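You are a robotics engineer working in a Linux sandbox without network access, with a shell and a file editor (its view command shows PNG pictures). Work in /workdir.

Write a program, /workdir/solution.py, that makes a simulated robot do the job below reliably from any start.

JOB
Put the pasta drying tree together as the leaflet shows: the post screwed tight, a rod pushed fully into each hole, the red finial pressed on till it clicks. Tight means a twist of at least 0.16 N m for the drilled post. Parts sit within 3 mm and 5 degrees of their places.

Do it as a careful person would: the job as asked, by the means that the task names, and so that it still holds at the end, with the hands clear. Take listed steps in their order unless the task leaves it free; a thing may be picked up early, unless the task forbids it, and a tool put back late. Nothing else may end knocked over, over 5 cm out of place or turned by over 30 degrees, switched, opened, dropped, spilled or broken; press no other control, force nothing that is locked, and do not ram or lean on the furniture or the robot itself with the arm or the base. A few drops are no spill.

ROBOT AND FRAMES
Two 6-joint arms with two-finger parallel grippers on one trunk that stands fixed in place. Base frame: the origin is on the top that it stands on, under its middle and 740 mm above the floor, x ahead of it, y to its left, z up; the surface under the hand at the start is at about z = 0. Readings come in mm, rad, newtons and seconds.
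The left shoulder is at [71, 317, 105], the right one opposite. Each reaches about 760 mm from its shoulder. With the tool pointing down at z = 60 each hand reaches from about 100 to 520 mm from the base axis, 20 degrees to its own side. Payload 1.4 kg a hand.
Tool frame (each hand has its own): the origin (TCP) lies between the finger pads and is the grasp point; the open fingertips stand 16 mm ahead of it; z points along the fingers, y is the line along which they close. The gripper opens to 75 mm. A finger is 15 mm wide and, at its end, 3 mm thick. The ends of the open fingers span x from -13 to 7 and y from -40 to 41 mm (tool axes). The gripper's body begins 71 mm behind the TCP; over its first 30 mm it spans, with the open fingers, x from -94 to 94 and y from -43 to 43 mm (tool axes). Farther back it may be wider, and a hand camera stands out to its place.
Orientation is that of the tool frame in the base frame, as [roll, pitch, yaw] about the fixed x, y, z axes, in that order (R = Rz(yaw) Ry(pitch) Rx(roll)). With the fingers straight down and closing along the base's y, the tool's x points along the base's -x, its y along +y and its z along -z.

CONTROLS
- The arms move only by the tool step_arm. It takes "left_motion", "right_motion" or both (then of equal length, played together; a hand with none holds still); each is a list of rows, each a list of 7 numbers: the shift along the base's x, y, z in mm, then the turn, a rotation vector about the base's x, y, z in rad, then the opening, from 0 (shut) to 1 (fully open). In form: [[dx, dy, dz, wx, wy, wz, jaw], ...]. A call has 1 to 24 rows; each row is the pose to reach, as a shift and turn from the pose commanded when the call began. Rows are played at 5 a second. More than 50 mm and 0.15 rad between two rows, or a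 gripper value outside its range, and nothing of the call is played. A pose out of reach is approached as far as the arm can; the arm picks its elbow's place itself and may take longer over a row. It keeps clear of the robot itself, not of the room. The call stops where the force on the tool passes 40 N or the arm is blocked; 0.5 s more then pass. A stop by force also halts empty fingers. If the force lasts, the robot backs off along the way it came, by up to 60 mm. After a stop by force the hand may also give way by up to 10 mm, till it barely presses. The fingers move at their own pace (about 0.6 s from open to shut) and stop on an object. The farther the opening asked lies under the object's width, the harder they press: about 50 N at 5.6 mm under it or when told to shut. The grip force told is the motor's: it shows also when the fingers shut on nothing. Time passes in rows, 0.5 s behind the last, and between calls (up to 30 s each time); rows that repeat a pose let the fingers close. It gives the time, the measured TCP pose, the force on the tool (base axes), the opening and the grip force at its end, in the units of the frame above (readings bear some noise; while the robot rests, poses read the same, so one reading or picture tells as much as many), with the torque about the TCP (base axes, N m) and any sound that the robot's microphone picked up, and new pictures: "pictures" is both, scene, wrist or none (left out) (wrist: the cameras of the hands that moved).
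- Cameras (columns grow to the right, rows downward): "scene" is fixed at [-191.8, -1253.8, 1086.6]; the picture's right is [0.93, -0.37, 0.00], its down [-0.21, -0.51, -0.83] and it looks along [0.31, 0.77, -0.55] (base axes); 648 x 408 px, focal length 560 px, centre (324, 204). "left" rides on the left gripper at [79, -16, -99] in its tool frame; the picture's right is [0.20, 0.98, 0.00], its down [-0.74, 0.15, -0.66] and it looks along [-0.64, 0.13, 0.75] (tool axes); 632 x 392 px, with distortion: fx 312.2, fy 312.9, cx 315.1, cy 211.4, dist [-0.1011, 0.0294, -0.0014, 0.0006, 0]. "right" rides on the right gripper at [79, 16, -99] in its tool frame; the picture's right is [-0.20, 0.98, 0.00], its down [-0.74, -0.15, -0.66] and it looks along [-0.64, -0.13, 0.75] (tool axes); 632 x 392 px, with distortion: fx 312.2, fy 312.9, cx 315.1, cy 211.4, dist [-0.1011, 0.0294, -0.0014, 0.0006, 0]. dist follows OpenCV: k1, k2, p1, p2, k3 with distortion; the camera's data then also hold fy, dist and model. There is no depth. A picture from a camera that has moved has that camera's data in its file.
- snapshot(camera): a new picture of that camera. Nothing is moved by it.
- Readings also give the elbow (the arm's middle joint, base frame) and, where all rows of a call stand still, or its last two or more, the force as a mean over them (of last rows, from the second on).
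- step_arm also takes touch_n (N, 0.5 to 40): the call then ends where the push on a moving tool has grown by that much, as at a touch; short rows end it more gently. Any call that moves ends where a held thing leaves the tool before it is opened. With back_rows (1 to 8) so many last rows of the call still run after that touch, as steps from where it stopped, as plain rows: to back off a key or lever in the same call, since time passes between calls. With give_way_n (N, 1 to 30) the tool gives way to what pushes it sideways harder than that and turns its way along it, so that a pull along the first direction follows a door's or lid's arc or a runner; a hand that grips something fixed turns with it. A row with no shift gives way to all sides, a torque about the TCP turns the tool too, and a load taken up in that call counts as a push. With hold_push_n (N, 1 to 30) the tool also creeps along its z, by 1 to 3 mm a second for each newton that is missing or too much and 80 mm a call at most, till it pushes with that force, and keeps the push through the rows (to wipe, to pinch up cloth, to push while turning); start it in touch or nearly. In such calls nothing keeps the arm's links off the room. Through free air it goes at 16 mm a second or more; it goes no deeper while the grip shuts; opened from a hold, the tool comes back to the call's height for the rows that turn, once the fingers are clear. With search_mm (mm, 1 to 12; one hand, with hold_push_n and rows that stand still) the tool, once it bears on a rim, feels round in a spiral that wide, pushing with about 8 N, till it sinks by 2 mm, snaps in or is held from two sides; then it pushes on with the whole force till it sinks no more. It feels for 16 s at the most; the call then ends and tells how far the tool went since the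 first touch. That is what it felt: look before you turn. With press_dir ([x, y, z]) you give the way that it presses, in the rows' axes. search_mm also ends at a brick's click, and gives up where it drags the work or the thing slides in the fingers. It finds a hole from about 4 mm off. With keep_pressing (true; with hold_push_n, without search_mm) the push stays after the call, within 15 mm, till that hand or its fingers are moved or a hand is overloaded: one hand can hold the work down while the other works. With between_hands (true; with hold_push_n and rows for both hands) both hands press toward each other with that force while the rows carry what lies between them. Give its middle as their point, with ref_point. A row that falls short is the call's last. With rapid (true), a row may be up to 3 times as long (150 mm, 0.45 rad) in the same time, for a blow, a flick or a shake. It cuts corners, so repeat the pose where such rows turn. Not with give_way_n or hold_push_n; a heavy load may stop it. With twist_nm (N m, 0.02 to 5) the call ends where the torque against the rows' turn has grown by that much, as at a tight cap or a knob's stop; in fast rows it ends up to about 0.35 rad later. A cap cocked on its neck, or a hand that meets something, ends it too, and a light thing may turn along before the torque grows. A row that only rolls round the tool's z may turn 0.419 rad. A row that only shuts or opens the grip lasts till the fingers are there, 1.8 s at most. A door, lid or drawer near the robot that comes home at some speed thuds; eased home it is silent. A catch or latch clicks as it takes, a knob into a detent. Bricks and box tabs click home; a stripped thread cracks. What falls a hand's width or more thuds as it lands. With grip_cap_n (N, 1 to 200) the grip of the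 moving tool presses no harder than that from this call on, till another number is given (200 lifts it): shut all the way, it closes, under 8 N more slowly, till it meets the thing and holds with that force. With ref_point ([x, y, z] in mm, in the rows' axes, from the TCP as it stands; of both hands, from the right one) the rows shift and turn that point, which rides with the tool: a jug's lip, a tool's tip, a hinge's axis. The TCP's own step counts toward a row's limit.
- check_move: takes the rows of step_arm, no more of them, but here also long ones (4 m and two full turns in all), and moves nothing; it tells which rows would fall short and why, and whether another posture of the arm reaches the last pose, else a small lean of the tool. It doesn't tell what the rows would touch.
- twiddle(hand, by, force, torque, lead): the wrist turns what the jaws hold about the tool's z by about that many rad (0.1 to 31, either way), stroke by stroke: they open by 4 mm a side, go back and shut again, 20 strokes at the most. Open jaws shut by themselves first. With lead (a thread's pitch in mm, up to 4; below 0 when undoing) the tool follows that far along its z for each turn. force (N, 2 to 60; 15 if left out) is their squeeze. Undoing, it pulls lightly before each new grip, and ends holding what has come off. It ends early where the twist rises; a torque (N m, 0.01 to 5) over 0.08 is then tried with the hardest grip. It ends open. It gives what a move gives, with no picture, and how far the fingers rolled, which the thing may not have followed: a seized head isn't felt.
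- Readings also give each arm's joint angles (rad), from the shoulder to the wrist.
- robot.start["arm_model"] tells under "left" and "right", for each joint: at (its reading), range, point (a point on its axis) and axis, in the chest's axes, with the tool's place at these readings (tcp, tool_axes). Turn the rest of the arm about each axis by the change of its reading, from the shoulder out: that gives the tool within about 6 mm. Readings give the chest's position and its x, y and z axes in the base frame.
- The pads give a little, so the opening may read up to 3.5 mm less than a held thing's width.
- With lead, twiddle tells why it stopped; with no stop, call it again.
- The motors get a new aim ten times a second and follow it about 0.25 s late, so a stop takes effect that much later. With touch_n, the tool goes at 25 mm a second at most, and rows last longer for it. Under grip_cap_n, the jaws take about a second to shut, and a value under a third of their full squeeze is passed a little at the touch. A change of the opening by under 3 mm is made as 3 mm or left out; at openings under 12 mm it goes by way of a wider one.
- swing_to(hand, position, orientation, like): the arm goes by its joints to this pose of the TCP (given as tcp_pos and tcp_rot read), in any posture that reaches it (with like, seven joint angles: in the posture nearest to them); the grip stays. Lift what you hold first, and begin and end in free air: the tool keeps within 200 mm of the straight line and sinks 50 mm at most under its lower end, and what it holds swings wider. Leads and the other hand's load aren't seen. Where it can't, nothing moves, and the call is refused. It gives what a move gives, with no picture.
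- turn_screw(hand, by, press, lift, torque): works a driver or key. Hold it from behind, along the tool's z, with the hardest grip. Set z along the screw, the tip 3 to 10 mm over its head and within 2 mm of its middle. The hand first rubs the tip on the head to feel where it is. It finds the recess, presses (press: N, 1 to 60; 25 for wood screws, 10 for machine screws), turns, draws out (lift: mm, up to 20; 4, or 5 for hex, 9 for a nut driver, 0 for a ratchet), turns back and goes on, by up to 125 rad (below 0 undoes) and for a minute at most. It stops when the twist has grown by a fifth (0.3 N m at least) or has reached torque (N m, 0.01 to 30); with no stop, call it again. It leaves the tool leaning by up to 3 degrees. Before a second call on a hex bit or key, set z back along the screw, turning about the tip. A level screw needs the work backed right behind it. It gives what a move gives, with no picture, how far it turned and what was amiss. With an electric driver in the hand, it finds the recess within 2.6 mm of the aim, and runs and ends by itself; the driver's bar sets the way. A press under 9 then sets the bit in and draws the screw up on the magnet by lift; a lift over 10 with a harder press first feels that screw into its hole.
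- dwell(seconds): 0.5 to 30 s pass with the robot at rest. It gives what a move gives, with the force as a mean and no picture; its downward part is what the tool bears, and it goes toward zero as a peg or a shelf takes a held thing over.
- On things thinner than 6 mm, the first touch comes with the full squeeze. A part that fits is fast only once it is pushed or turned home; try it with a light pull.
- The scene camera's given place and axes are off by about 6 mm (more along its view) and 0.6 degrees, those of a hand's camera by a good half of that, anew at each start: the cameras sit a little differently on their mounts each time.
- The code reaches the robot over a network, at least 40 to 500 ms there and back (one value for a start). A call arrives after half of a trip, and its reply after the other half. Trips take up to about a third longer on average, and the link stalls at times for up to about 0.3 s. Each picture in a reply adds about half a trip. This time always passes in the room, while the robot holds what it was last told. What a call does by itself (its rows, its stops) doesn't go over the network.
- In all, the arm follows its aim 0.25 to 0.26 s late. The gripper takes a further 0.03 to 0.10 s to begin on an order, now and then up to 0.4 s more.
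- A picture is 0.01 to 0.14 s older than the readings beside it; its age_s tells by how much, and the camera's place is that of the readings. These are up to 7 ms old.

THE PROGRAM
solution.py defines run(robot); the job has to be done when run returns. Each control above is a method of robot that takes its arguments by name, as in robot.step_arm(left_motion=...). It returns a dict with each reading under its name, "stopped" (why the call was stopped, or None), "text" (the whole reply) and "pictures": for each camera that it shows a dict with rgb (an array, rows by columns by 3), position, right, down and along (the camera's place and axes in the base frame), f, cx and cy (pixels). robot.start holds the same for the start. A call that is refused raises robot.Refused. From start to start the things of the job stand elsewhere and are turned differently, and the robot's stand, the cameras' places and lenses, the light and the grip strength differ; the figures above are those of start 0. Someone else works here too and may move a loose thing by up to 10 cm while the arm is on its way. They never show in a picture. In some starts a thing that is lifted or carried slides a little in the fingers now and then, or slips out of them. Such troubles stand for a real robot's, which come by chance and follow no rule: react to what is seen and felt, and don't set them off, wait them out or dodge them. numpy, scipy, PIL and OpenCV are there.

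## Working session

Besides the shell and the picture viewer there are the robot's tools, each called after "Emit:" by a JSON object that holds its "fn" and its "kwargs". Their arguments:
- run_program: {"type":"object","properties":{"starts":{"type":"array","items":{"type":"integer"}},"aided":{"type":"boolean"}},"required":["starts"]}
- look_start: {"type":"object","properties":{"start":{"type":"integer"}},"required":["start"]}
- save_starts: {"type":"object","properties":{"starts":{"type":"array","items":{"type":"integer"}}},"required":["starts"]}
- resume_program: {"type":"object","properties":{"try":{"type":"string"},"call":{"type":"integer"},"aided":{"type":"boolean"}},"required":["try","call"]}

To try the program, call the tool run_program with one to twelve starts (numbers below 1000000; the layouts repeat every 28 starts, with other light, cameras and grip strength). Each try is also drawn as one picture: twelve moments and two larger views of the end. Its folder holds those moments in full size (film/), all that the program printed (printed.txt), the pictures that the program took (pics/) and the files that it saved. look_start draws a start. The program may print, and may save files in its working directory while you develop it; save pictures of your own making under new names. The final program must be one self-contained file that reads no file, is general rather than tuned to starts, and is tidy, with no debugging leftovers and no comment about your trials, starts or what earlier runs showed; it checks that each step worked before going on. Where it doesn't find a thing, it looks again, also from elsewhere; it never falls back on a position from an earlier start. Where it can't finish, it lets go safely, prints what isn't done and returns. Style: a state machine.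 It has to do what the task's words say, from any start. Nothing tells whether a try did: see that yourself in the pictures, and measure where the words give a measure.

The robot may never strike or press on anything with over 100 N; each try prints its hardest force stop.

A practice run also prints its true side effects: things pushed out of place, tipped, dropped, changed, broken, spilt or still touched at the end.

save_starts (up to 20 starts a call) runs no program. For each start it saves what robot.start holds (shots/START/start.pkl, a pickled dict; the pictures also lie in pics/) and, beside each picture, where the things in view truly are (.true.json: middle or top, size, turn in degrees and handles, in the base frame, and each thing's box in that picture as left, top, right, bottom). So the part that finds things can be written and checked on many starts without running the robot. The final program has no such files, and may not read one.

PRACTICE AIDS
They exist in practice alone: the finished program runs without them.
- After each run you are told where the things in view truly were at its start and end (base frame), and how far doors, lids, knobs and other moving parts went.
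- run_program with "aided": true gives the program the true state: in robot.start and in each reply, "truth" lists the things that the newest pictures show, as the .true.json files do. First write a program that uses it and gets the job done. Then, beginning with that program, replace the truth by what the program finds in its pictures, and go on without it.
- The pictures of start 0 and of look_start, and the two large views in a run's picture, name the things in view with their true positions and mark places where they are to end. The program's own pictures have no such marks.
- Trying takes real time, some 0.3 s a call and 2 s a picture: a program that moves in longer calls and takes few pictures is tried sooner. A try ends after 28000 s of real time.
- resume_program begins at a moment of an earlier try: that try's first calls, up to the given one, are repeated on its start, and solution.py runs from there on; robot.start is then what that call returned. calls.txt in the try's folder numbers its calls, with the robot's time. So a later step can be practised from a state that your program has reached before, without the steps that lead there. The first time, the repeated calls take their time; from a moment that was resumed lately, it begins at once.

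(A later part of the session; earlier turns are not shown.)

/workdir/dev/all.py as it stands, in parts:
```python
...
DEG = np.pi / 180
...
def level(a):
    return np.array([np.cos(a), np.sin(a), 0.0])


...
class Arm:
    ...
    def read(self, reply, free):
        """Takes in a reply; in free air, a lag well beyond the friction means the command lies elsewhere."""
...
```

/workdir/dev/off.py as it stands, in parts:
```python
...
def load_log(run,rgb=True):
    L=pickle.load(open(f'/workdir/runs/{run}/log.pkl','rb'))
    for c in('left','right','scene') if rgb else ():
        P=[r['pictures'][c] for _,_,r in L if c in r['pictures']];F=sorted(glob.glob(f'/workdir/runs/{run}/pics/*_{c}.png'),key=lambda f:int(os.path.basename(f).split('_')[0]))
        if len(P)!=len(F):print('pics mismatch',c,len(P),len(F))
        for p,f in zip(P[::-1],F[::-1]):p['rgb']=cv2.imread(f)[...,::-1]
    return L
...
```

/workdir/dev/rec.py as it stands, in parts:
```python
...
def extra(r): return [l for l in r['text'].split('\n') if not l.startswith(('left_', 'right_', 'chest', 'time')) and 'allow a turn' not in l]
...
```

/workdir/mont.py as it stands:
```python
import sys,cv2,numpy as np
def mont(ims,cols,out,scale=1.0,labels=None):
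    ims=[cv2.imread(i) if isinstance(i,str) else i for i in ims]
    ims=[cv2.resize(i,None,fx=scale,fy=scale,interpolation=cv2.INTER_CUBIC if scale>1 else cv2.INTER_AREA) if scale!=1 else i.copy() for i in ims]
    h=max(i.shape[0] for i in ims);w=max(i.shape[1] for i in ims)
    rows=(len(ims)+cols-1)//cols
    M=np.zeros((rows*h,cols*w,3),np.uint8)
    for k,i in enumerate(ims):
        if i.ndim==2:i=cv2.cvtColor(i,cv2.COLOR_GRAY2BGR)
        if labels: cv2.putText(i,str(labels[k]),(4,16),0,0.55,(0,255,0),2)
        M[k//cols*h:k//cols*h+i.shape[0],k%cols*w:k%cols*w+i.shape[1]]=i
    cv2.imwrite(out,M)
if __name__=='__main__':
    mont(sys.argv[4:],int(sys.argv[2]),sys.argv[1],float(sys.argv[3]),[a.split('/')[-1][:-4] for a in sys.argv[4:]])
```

```bash
cd /workdir && tail -1 runs/041_start*/out.txt; cat > dev/t63.py <<'E'
exec(open('/workdir/dev/off.py').read())
for run in sys.argv[1:]:
  L=load_log(run,False);print('==',run);R=[i for i,(n,a,r) in enumerate(L) if a.get('rapid') and 'left_motion' in a and 'right_motion' in a]
  for g in [i for i in R if i-1 not in R]:
    e=g
    while e+1 in R:e+=1
    out=[]
    for i in list(range(g-1,e+1))+[e+3]:
      if L[i][0]!='step_arm':i-=1
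      r=L[i][2];T=r.get('truth',[]);p=[t for t in T if t['name']=='drilled post']
      Rr=[t for t in T if t['name']=='beech rod' and t['centre'][2]>120]
      if not Rr or not p:continue
      p=p[0];t=max(Rr,key=lambda t:t['centre'][2]);k=round((t['centre'][2]-136)/18);d=np.array(t['centre'][:2])-p['centre'][:2];a_=(p['yaw']-90+40*k)*DEG
      al=d@level(a_)[:2];lat=d@level(a_+np.pi/2)[:2];way=level(a_)*np.sign(al);h='left' if way[1]>0 else 'right'
      F=np.array(r.get(h+'_mean force',r[h+'_force']))
      out.append('%2.0f,%2.0f,%2.0f F%4.1f'%(abs(al)-74,lat*np.sign(al),t['centre'][2]-136-18*k,F@way))
    print(g,k,'L' if t['centre'][2]-136-18*k<-1.5 else ' ',' | '.join(out))
E
python3 dev/t63.py 041_start50 038_start44 041_start32 041_start39 038_start45 033_start12
```

```text
== 041_start50
237 0 L 28,-3,-1 F 5.9 | 27,-4,-1 F 6.2 | 22,-4, 0 F 5.3 | 17,-3,-1 F 7.4 |  8,-3,-1 F 8.7 |  0,-2, 0 F 8.4 |  0,-2, 0 F14.6 |  0,-2,-2 F-1.6
293 1 L 25, 0, 0 F 1.9 | 11,-3, 0 F-0.1 |  3, 1, 0 F-0.1 |  1,-0, 0 F 5.0 |  1,-1, 0 F 9.7 |  1,-0,-2 F-1.6
354 2   28,-1, 0 F 6.9 | 24,-1, 0 F 1.7 | 20,-1, 0 F 3.4 | 12, 0, 0 F 3.9 |  5,-1, 1 F 5.4 |  0, 0, 1 F 6.5 |  0, 1, 0 F14.0 |  0, 0, 0 F-1.5
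408 3   29, 2, 0 F 4.6 | 24,-0, 0 F 3.7 | 21, 1, 1 F 3.8 | 14,-2, 0 F 5.2 |  5,-4, 1 F 5.3 |  1,-1, 1 F 7.8 |  0,-0, 1 F16.9 |  0,-0, 0 F-2.3
473 4   27, 0, 0 F 5.4 | 24,-0, 0 F 2.3 | 18,-1, 0 F 3.8 |  8,-3, 0 F 2.3 |  0,-0, 0 F 4.2 |  0,-1, 0 F10.1 | -1,-1, 0 F-1.8
537 5 L 28,-0, 0 F 3.6 | 23,-1, 0 F 0.7 | 10,-3,-1 F-0.1 |  4,-0,-1 F-1.1 |  1,-1,-1 F 5.1 | -0, 1, 0 F10.7 |  0, 0,-2 F-1.6
560 5 L  0, 0,-2 F 4.0 |  1,-1,-2 F 8.2 |  0,-2,-1 F10.1 |  0,-2,-1 F12.2 |  0,-2,-1 F16.6 |  0,-2,-1 F17.8 |  0,-2,-1 F18.3 |  0,-2,-1 F21.5 |  0,-2,-1 F23.5 | -0,-3,-2 F-2.7
633 6   28,-2,-1 F 8.6 | 28,-5, 0 F 6.3 | 28,-4, 0 F 7.9 | 24,-4, 0 F 6.8 | 18,-4, 0 F 8.0 | 14,-4, 1 F 7.7 |  5,-1, 1 F10.2 |  1,-1, 1 F12.3 |  1, 0, 0 F18.4 | -0,-0, 0 F-3.8
698 7 L 29,-1, 0 F 2.3 | 28,-0, 0 F 3.9 | 25,-2, 0 F 4.2 | 19,-2, 0 F 4.9 | 13,-2, 0 F 6.3 |  7,-2, 1 F 6.1 |  2, 0, 1 F 7.5 |  1, 1, 0 F15.9 |  1,-0,-2 F-1.7
759 8 L 28,-2, 0 F 4.6 | 28,-1, 0 F 5.2 | 23,-1, 0 F 4.6 | 17,-2, 0 F 5.4 |  9,-2, 1 F 5.3 |  3,-0, 1 F 5.6 |  2, 1, 0 F10.6 |  3, 1,-3 F-3.2
== 038_start44
278 0   28,-0, 0 F 3.5 | 27, 1, 0 F 3.5 | 25,-0, 0 F 6.2 | 20,-3, 0 F 5.7 | 12,-2, 0 F 7.5 |  5,-2, 0 F 6.7 |  0,-0, 1 F 9.9 | -1,-0, 1 F18.9 |  0,-0, 0 F-2.0
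328 1 L 28, 1,-1 F 4.1 | 27, 1, 0 F 4.7 | 27, 1, 0 F 8.0 | 25, 0, 0 F 8.3 | 19,-2, 1 F 8.3 | 13,-1, 1 F 8.8 |  2, 0, 1 F 9.7 | -0, 1, 1 F16.0 |  1,-0, 1 F21.0 |  0,-1,-2 F-2.9
391 2   28,-2,-1 F 4.1 | 28,-2,-1 F 4.6 | 26,-1, 0 F 6.3 | 21,-1, 0 F 4.7 | 13,-3, 0 F 6.0 |  7,-3, 0 F 4.2 |  1,-2, 0 F 6.3 | -0,-1, 0 F14.2 |  1,-0, 0 F-3.4
445 3   29, 1, 0 F 4.7 | 28, 1,-1 F 3.8 | 24,-1, 0 F 1.4 | 18,-0, 0 F 2.6 |  7,-3, 0 F 3.6 |  0,-0, 1 F 5.3 |  0,-0, 0 F12.8 | -1, 0, 0 F-4.0
503 4   28, 1,-1 F 2.4 | 28, 1,-1 F 5.0 | 24,-1,-1 F 4.5 | 18, 0, 0 F 3.0 | 11,-1, 0 F 5.5 |  3,-0, 0 F 3.3 |  1, 0, 0 F 8.7 | -0, 2, 0 F-3.6
552 5   28,-2, 0 F 6.1 | 28, 0, 0 F 7.6 | 25, 0, 0 F 5.1 | 22, 0, 0 F 6.6 | 16,-0, 0 F 6.7 |  8,-1, 1 F 7.7 |  2,-2, 2 F 8.6 |  1, 1, 1 F13.4 |  0, 0, 1 F-3.1
636 6 L 28,-2, 0 F 3.0 | 21,-3, 0 F-0.7 | 17, 0, 0 F-0.3 |  8,-3, 0 F 0.1 |  4, 1, 1 F 0.4 |  1, 2, 0 F 5.8 |  1, 2, 0 F10.9 |  2, 2,-2 F-2.5
700 7   28,-0,-1 F 5.0 | 28,-0, 0 F 8.9 | 28,-0, 0 F10.7 | 24,-1,-1 F10.5 | 20,-2, 0 F 9.1 | 13,-1, 1 F10.0 |  6,-1, 1 F 9.6 |  3, 0, 1 F12.5 |  2, 1, 1 F18.2 |  1, 0, 1 F-3.0
782 8   30, 4,-1 F 5.2 | 28, 4, 0 F 5.6 | 27, 3, 0 F10.2 | 23, 3, 0 F 8.7 | 17, 3, 0 F 8.7 | 11, 5, 0 F 6.8 |  5, 4, 1 F10.4 |  4, 3, 1 F16.2 |  2, 3, 1 F21.0 |  1, 3, 1 F-3.1
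== 041_start32
254 0   28,-0, 0 F 6.3 | 25, 0, 0 F 6.6 | 19,-1, 0 F 7.2 | 14,-1, 0 F 8.6 |  6,-1, 0 F10.5 |  1,-0, 0 F11.7 |  1,-0, 0 F21.2 |  1,-0, 0 F-2.5
308 1   29, 3, 2 F 4.1 | 28, 3, 1 F 7.1 | 25, 1, 1 F 9.5 | 18, 1, 1 F 8.1 | 10,-0, 1 F 8.3 |  1, 0, 1 F 8.4 | -0, 0, 0 F14.8 | -0, 0, 0 F-1.4
365 2   28,-0, 0 F 4.6 | 25,-2, 0 F 3.1 | 18,-1, 0 F 3.0 |  8,-2, 0 F 5.4 |  1,-1, 1 F 5.6 | -0,-1, 0 F12.3 | -0, 0, 0 F-2.0
421 3   28, 1, 0 F 4.0 | 28, 2, 0 F 9.3 | 22, 1, 0 F 4.5 | 15, 0, 1 F 5.6 |  8, 1, 1 F 4.3 |  1, 1, 1 F 4.4 | -0, 1, 0 F13.2 |  1, 0, 0 F-2.6
479 4   28, 2, 1 F 2.7 | 26, 0, 0 F 6.0 | 23, 0, 0 F 3.9 | 16, 1, 1 F 5.2 |  8, 0, 1 F 4.1 | -0, 0, 1 F 4.6 |  1, 1, 0 F11.7 |  1, 2, 0 F-3.0
542 5   29, 1, 0 F 2.6 | 28, 1, 0 F 4.0 | 23, 1, 0 F 1.7 | 19,-1, 1 F 2.6 | 10,-2, 0 F 4.3 |  3,-1, 1 F 3.0 |  0, 1, 1 F 8.2 |  0, 1, 0 F13.4 |  0, 1, 0 F-3.4
608 6   28, 2, 0 F 3.6 | 28, 1, 0 F 4.2 | 28, 1, 0 F 8.0 | 28,-0, 0 F10.1 | 22,-0, 0 F 7.5 | 15,-1, 0 F 7.5 |  9,-1, 0 F 6.8 |  2,-1, 0 F 6.6 |  0, 2, 0 F16.7 |  0, 2, 0 F-4.7
676 7   29, 1, 1 F 3.0 | 28, 2, 0 F 7.3 | 26,-1, 0 F 5.4 | 21, 0, 0 F 5.8 | 16, 0, 0 F 6.5 |  9, 1, 1 F 6.6 |  2, 2, 1 F 6.6 |  1, 3, 0 F13.9 |  1, 2, 0 F-3.0
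740 8   28,-0, 0 F 4.5 | 28,-0, 0 F 6.4 | 28,-0, 1 F 9.3 | 23,-1, 0 F 7.6 | 18,-2, 0 F 7.5 |  9,-1, 1 F 7.9 |  1, 1, 1 F 6.5 |  1, 1, 0 F13.0 |  1, 1, 0 F-3.1
== 041_start39
348 0   29, 2, 0 F 4.4 | 27, 1, 0 F 6.2 | 22, 2, 0 F 4.5 | 15, 1, 0 F 6.5 |  7, 1, 1 F 7.2 |  0, 1, 1 F 7.6 | -0,-0, 0 F15.3 | -0,-0, 0 F-2.4
401 1   28, 3, 0 F 4.7 | 27, 3, 1 F 7.0 | 24, 1, 0 F 5.9 | 14, 2, 1 F 6.8 |  6, 1, 1 F 6.2 |  1, 0, 0 F 7.5 | -0,-0, 0 F16.2 | -0,-0, 0 F-2.3
454 2   27, 1, 0 F 5.3 | 27, 1, 0 F 6.7 | 25, 0, 0 F 6.0 | 17, 1, 1 F 5.8 | 10, 0, 0 F 6.6 |  4,-1, 1 F 6.6 | -0,-0, 0 F13.4 | -0,-0, 0 F17.7 | -0,-0, 0 F-4.0
519 3   29, 0, 0 F 5.3 | 28, 0, 1 F 7.0 | 28, 1, 1 F10.8 | 22, 0, 0 F 8.3 | 12,-0, 0 F 7.7 |  3,-0, 1 F 7.5 |  1,-1, 1 F12.9 | -0,-1, 0 F18.9 |  1,-1, 0 F-4.2
569 4   29,-1, 0 F 5.3 | 28,-2, 1 F 5.9 | 25, 1, 0 F 8.5 | 16,-1, 0 F 4.3 |  8,-1, 1 F 6.0 |  0,-1, 0 F 5.6 |  0,-1, 0 F12.6 | -0,-0, 1 F15.5 | -0, 1, 1 F-1.5
623 5   28, 2, 0 F 2.7 | 26, 1, 1 F 5.1 | 20, 1, 1 F 3.9 | 13,-2, 0 F 2.8 |  3,-1, 0 F 4.0 |  0,-1, 1 F 9.1 | -0,-2, 1 F15.4 | -0,-2, 0 F-2.3
674 6   28, 1, 1 F 4.7 | 27, 1, 1 F 6.3 | 27, 1, 0 F 7.7 | 25, 0, 0 F 9.7 | 16, 0, 1 F 8.8 |  9, 1, 1 F 9.8 |  1, 1, 1 F 9.4 | -1,-0, 0 F14.7 |  0, 1, 1 F18.3 | -1,-0, 1 F-2.4
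738 7   28, 4, 1 F 5.2 | 28, 4, 1 F 8.5 | 24, 5, 0 F 6.9 | 16, 4, 0 F 7.8 |  7, 3, 0 F 8.5 |  0, 2,-1 F12.0 |  0, 0,-1 F17.2 |  0, 0,-1 F-1.6
802 8   29, 4, 0 F 4.8 | 26, 4, 1 F 6.3 | 18, 4, 0 F 7.0 | 11, 2, 0 F 5.9 |  3, 2, 0 F 7.1 |  1, 2, 0 F 8.5 |  1, 2, 0 F13.9 |  0, 2, 0 F-3.0
== 038_start45
279 0   28, 1, 0 F 6.0 | 23,-0, 1 F 2.1 | 18, 0, 1 F 5.1 | 10,-0, 1 F 5.5 |  1, 0, 1 F 5.5 | -1, 0, 1 F11.0 |  0, 0, 1 F-3.1
331 1   28, 1, 0 F 6.7 | 28, 1, 1 F 7.2 | 22, 1, 1 F 5.5 | 12, 1, 1 F 6.7 |  4, 0, 1 F 6.0 |  0,-0, 1 F11.2 |  0,-0, 1 F15.0 |  0,-0, 1 F-3.1
381 2   28, 1, 1 F 6.8 | 28, 1, 1 F 7.0 | 27, 1, 0 F 8.7 | 22, 0, 1 F 7.5 | 12, 0, 1 F 8.3 |  4, 1, 1 F 7.9 |  0, 1, 0 F12.0 |  0, 2, 1 F19.0 |  0, 2, 0 F-1.7
464 3   28, 3, 0 F 6.4 | 27, 3, 0 F 5.9 | 22, 3, 0 F 4.7 | 15, 2, 0 F 5.4 |  6, 3, 0 F 6.2 |  0, 2, 0 F 7.1 |  0, 0, 0 F14.9 |  0, 1, 0 F-2.3
516 4   29, 2, 0 F 6.6 | 28, 3, 1 F 7.0 | 27, 3, 0 F 7.5 | 22, 2, 1 F 7.4 | 17, 1, 1 F 7.7 |  9, 2, 1 F 8.4 |  1, 3, 1 F 9.0 |  1, 1, 1 F15.2 |  1, 1, 1 F-4.5
570 5   28,-0, 0 F 9.2 | 27,-1, 1 F 5.8 | 22, 1, 1 F 4.6 | 15, 1, 0 F 4.4 |  8, 1, 0 F 3.8 | -1, 1, 0 F 7.1 | -1, 1, 0 F14.1 | -1, 1, 0 F-1.7
659 6   28, 2, 0 F10.4 | 27, 3, 1 F 6.9 | 26, 3, 1 F 8.0 | 19, 3, 1 F 4.1 | 13, 2, 0 F 4.5 |  7, 3, 1 F 4.4 |  0, 1, 1 F 5.7 |  0, 1, 0 F18.4 | -1, 1, 0 F-4.4
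743 7   28, 2, 0 F 4.9 | 26, 3, 0 F 5.4 | 21, 1, 0 F 4.7 | 14, 2, 0 F 6.2 |  7, 2, 1 F 5.6 |  0, 1, 1 F 4.7 | -1,-1, 0 F12.5 |  0,-0, 0 F-4.5
800 8   28, 3, 0 F 6.4 | 28, 5, 1 F 5.9 | 25, 4, 1 F 7.7 | 18, 2, 1 F 6.6 | 10, 4, 1 F 7.3 |  3, 2, 1 F 8.3 |  0, 1, 1 F13.1 |  0, 1, 1 F-2.0
== 033_start12
331 1    2,-3, 1 F26.8 |  0,-3, 1 F26.4 |  0,-3, 1 F29.8
333 1    0,-3, 1 F30.3 |  0,-3, 1 F28.3 |  1,-3, 1 F29.9
335 1    0,-3, 1 F29.8 |  1,-3, 1 F27.1 |  1,-3, 1 F29.7
337 1    1,-3, 1 F29.9 |  1,-3, 1 F27.2 |  1,-4, 1 F-2.4
339 1    1,-3, 1 F29.7 |  1,-3, 1 F27.1 |  1,-4, 1 F-3.1
553 2    1, 1, 0 F26.0 |  0, 1, 0 F26.0 |  0,-1, 0 F 0.5
555 2    0,-2, 0 F30.6 |  0,-2, 0 F30.6 |  0,-1,-1 F-3.0
634 3    0, 2, 1 F28.8 |  0, 1, 1 F27.3 |  0, 2, 1 F-3.6
655 3   -0, 1, 1 F28.3 | -0, 1, 1 F27.3 | -0, 1, 1 F28.2
657 3   -0, 1, 1 F27.2 | -0, 1, 1 F26.7 | -0, 1, 1 F27.3
659 3   -0, 1, 1 F28.2 | -0, 1, 1 F28.5 | -0, 1, 1 F-0.9
661 3   -0, 1, 1 F27.3 | -0, 1, 1 F26.9 | -0, 1, 1 F-4.9
715 4    1,-1, 1 F28.7 | -0,-1, 1 F27.9 | -0,-0, 1 F-2.4
827 6    0, 2, 0 F26.7 |  1, 2, 0 F26.8 |  0, 1, 0 F-3.3
880 7    0,-0, 0 F26.3 |  0,-0, 0 F24.8 |  0,-1, 0 F-3.3tail: option used in invalid context -- 1
```

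```bash
cd /workdir && for r in runs/041_start*; do tail -n1 $r/out.txt; done; python3 - <<'E'
exec(open('/workdir/dev/off.py').read())
L=load_log('041_start50',False)
for t in L[490][2]['truth']:print(t)
print(L[490][2].keys())
S=collections.Counter()
for run in ('041_start50','038_start44','043_start50','042_start50'):
  for i,(n,a,r) in enumerate(load_log(run,False)):
    if n=='step_arm' and extra(r):print(run,i,extra(r))
E
ls runs/041_start50/film; sed -n 236,246p runs/041_start50/calls.txt | cut -c1-300
```

```text
> finish 836 t1763 r3557
> finish 922 t2214 r4059
> finish 856 t1728 r3496
{'name': 'pasta tree foot', 'centre': [328.0, -103.0, 20.0], 'size': [170.0, 170.0, 40.0], 'yaw': 6.0, 'tilt': 0, 'foot_top_z': [0.0, 40.0]}
{'name': 'beech rod', 'centre': [315.0, -30.0, 208.0], 'size': [170.0, 12.0, 12.0], 'yaw': 101.0, 'tilt': 91, 'foot_top_z': [201.0, 214.0]}
{'name': 'beech rod', 'centre': [364.0, 263.0, 24.0], 'size': [170.0, 12.0, 12.0], 'yaw': 3.0, 'tilt': 9, 'foot_top_z': [17.0, 31.0]}
{'name': 'beech rod', 'centre': [362.0, 308.0, 24.0], 'size': [170.0, 12.0, 12.0], 'yaw': 3.0, 'tilt': 9, 'foot_top_z': [17.0, 31.0]}
{'name': 'beech rod', 'centre': [359.0, 353.0, 24.0], 'size': [170.0, 12.0, 12.0], 'yaw': 3.0, 'tilt': 9, 'foot_top_z': [17.0, 31.0]}
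{'name': 'beech rod', 'centre': [492.0, 405.0, 14.0], 'size': [170.0, 12.0, 12.0], 'yaw': 79.0, 'tilt': 11, 'foot_top_z': [7.0, 21.0]}
{'name': 'beech rod', 'centre': [365.0, -168.0, 134.0], 'size': [170.0, 12.0, 12.0], 'yaw': 119.0, 'tilt': 169, 'foot_top_z': [124.0, 144.0]}
{'name': 'beech rod', 'centre': [398.0, -130.0, 152.0], 'size': [170.0, 12.0, 12.0], 'yaw': 159.0, 'tilt': 11, 'foot_top_z': [142.0, 162.0]}
{'name': 'beech rod', 'centre': [397.0, -75.0, 172.0], 'size': [170.0, 12.0, 12.0], 'yaw': -158.0, 'tilt': 5, 'foot_top_z': [165.0, 179.0]}
{'name': 'beech rod', 'centre': [365.0, -38.0, 190.0], 'size': [170.0, 12.0, 12.0], 'yaw': -120.0, 'tilt': 4, 'foot_top_z': [184.0, 197.0]}
{'name': 'drilled post', 'centre': [329.0, -103.0, 168.0], 'size': [42.0, 42.0, 287.0], 'yaw': 31.0, 'tilt': 0, 'foot_top_z': [24.0, 311.0]}
{'name': 'red finial', 'centre': [519.0, 287.0, 26.0], 'size': [36.0, 36.0, 35.0], 'yaw': -174.0, 'tilt': 0, 'foot_top_z': [8.0, 43.0]}
{'name': 'right rod board', 'centre': [372.0, -324.0, 18.0], 'size': [260.0, 330.0, 35.0], 'yaw': -91.0, 'tilt': 0, 'foot_top_z': [0.0, 35.0]}
{'name': 'left rod board', 'centre': [401.0, 320.0, 12.0], 'size': [260.0, 330.0, 24.0], 'yaw': -87.0, 'tilt': 0, 'foot_top_z': [0.0, 24.0]}
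{'name': 'yellow t-shirt', 'centre': [598.0, -1.0, 32.0], 'corners': [[497.0, 50.0, 4.0], [645.0, -118.0, 8.0], [697.0, -45.0, 2.0], [527.0, 99.0, 4.0]], 'top_z': 111.0, 'own_corners': [[519.0, -5.0, 1.0], [591.0, 3.0, 1.0], [647.0, -99.0, 1.0], [543.0, 76.0, 1.0]], 'lies_open': 0.21, 'neck': [682.0, -23.0, 5.0]}
dict_keys(['stopped', 'text', 'time', 'left_tcp_pos', 'left_tcp_rot', 'left_force', 'left_ft_torque', 'left_grip_width', 'left_grip_force', 'left_joint angles', 'left_elbow', 'right_tcp_pos', 'right_tcp_rot', 'right_force', 'right_ft_torque', 'right_grip_width', 'right_grip_force', 'right_joint angles', 'right_elbow', "left joints allow a turn about the tool's z of", 'chest position', 'chest axes', 'truth', 'pictures'])
041_start50 849 ['heard: snap']
00_0s.png
01_46s.png
02_113s.png
03_167s.png
04_260s.png
05_409s.png
06_630s.png
07_822s.png
08_1016s.png
09_1185s.png
10_1458s.png
11_1728s.png
236 449.4 s snapshot
237 452.7 s step_arm
238 455.9 s step_arm
239 459.1 s step_arm
240 462.4 s step_arm
241 465.6 s step_arm
242 468.8 s step_arm
243 471.4 s step_arm
244 472.8 s step_arm
245 474.7 s step_arm
246 476.1 s step_arm
```

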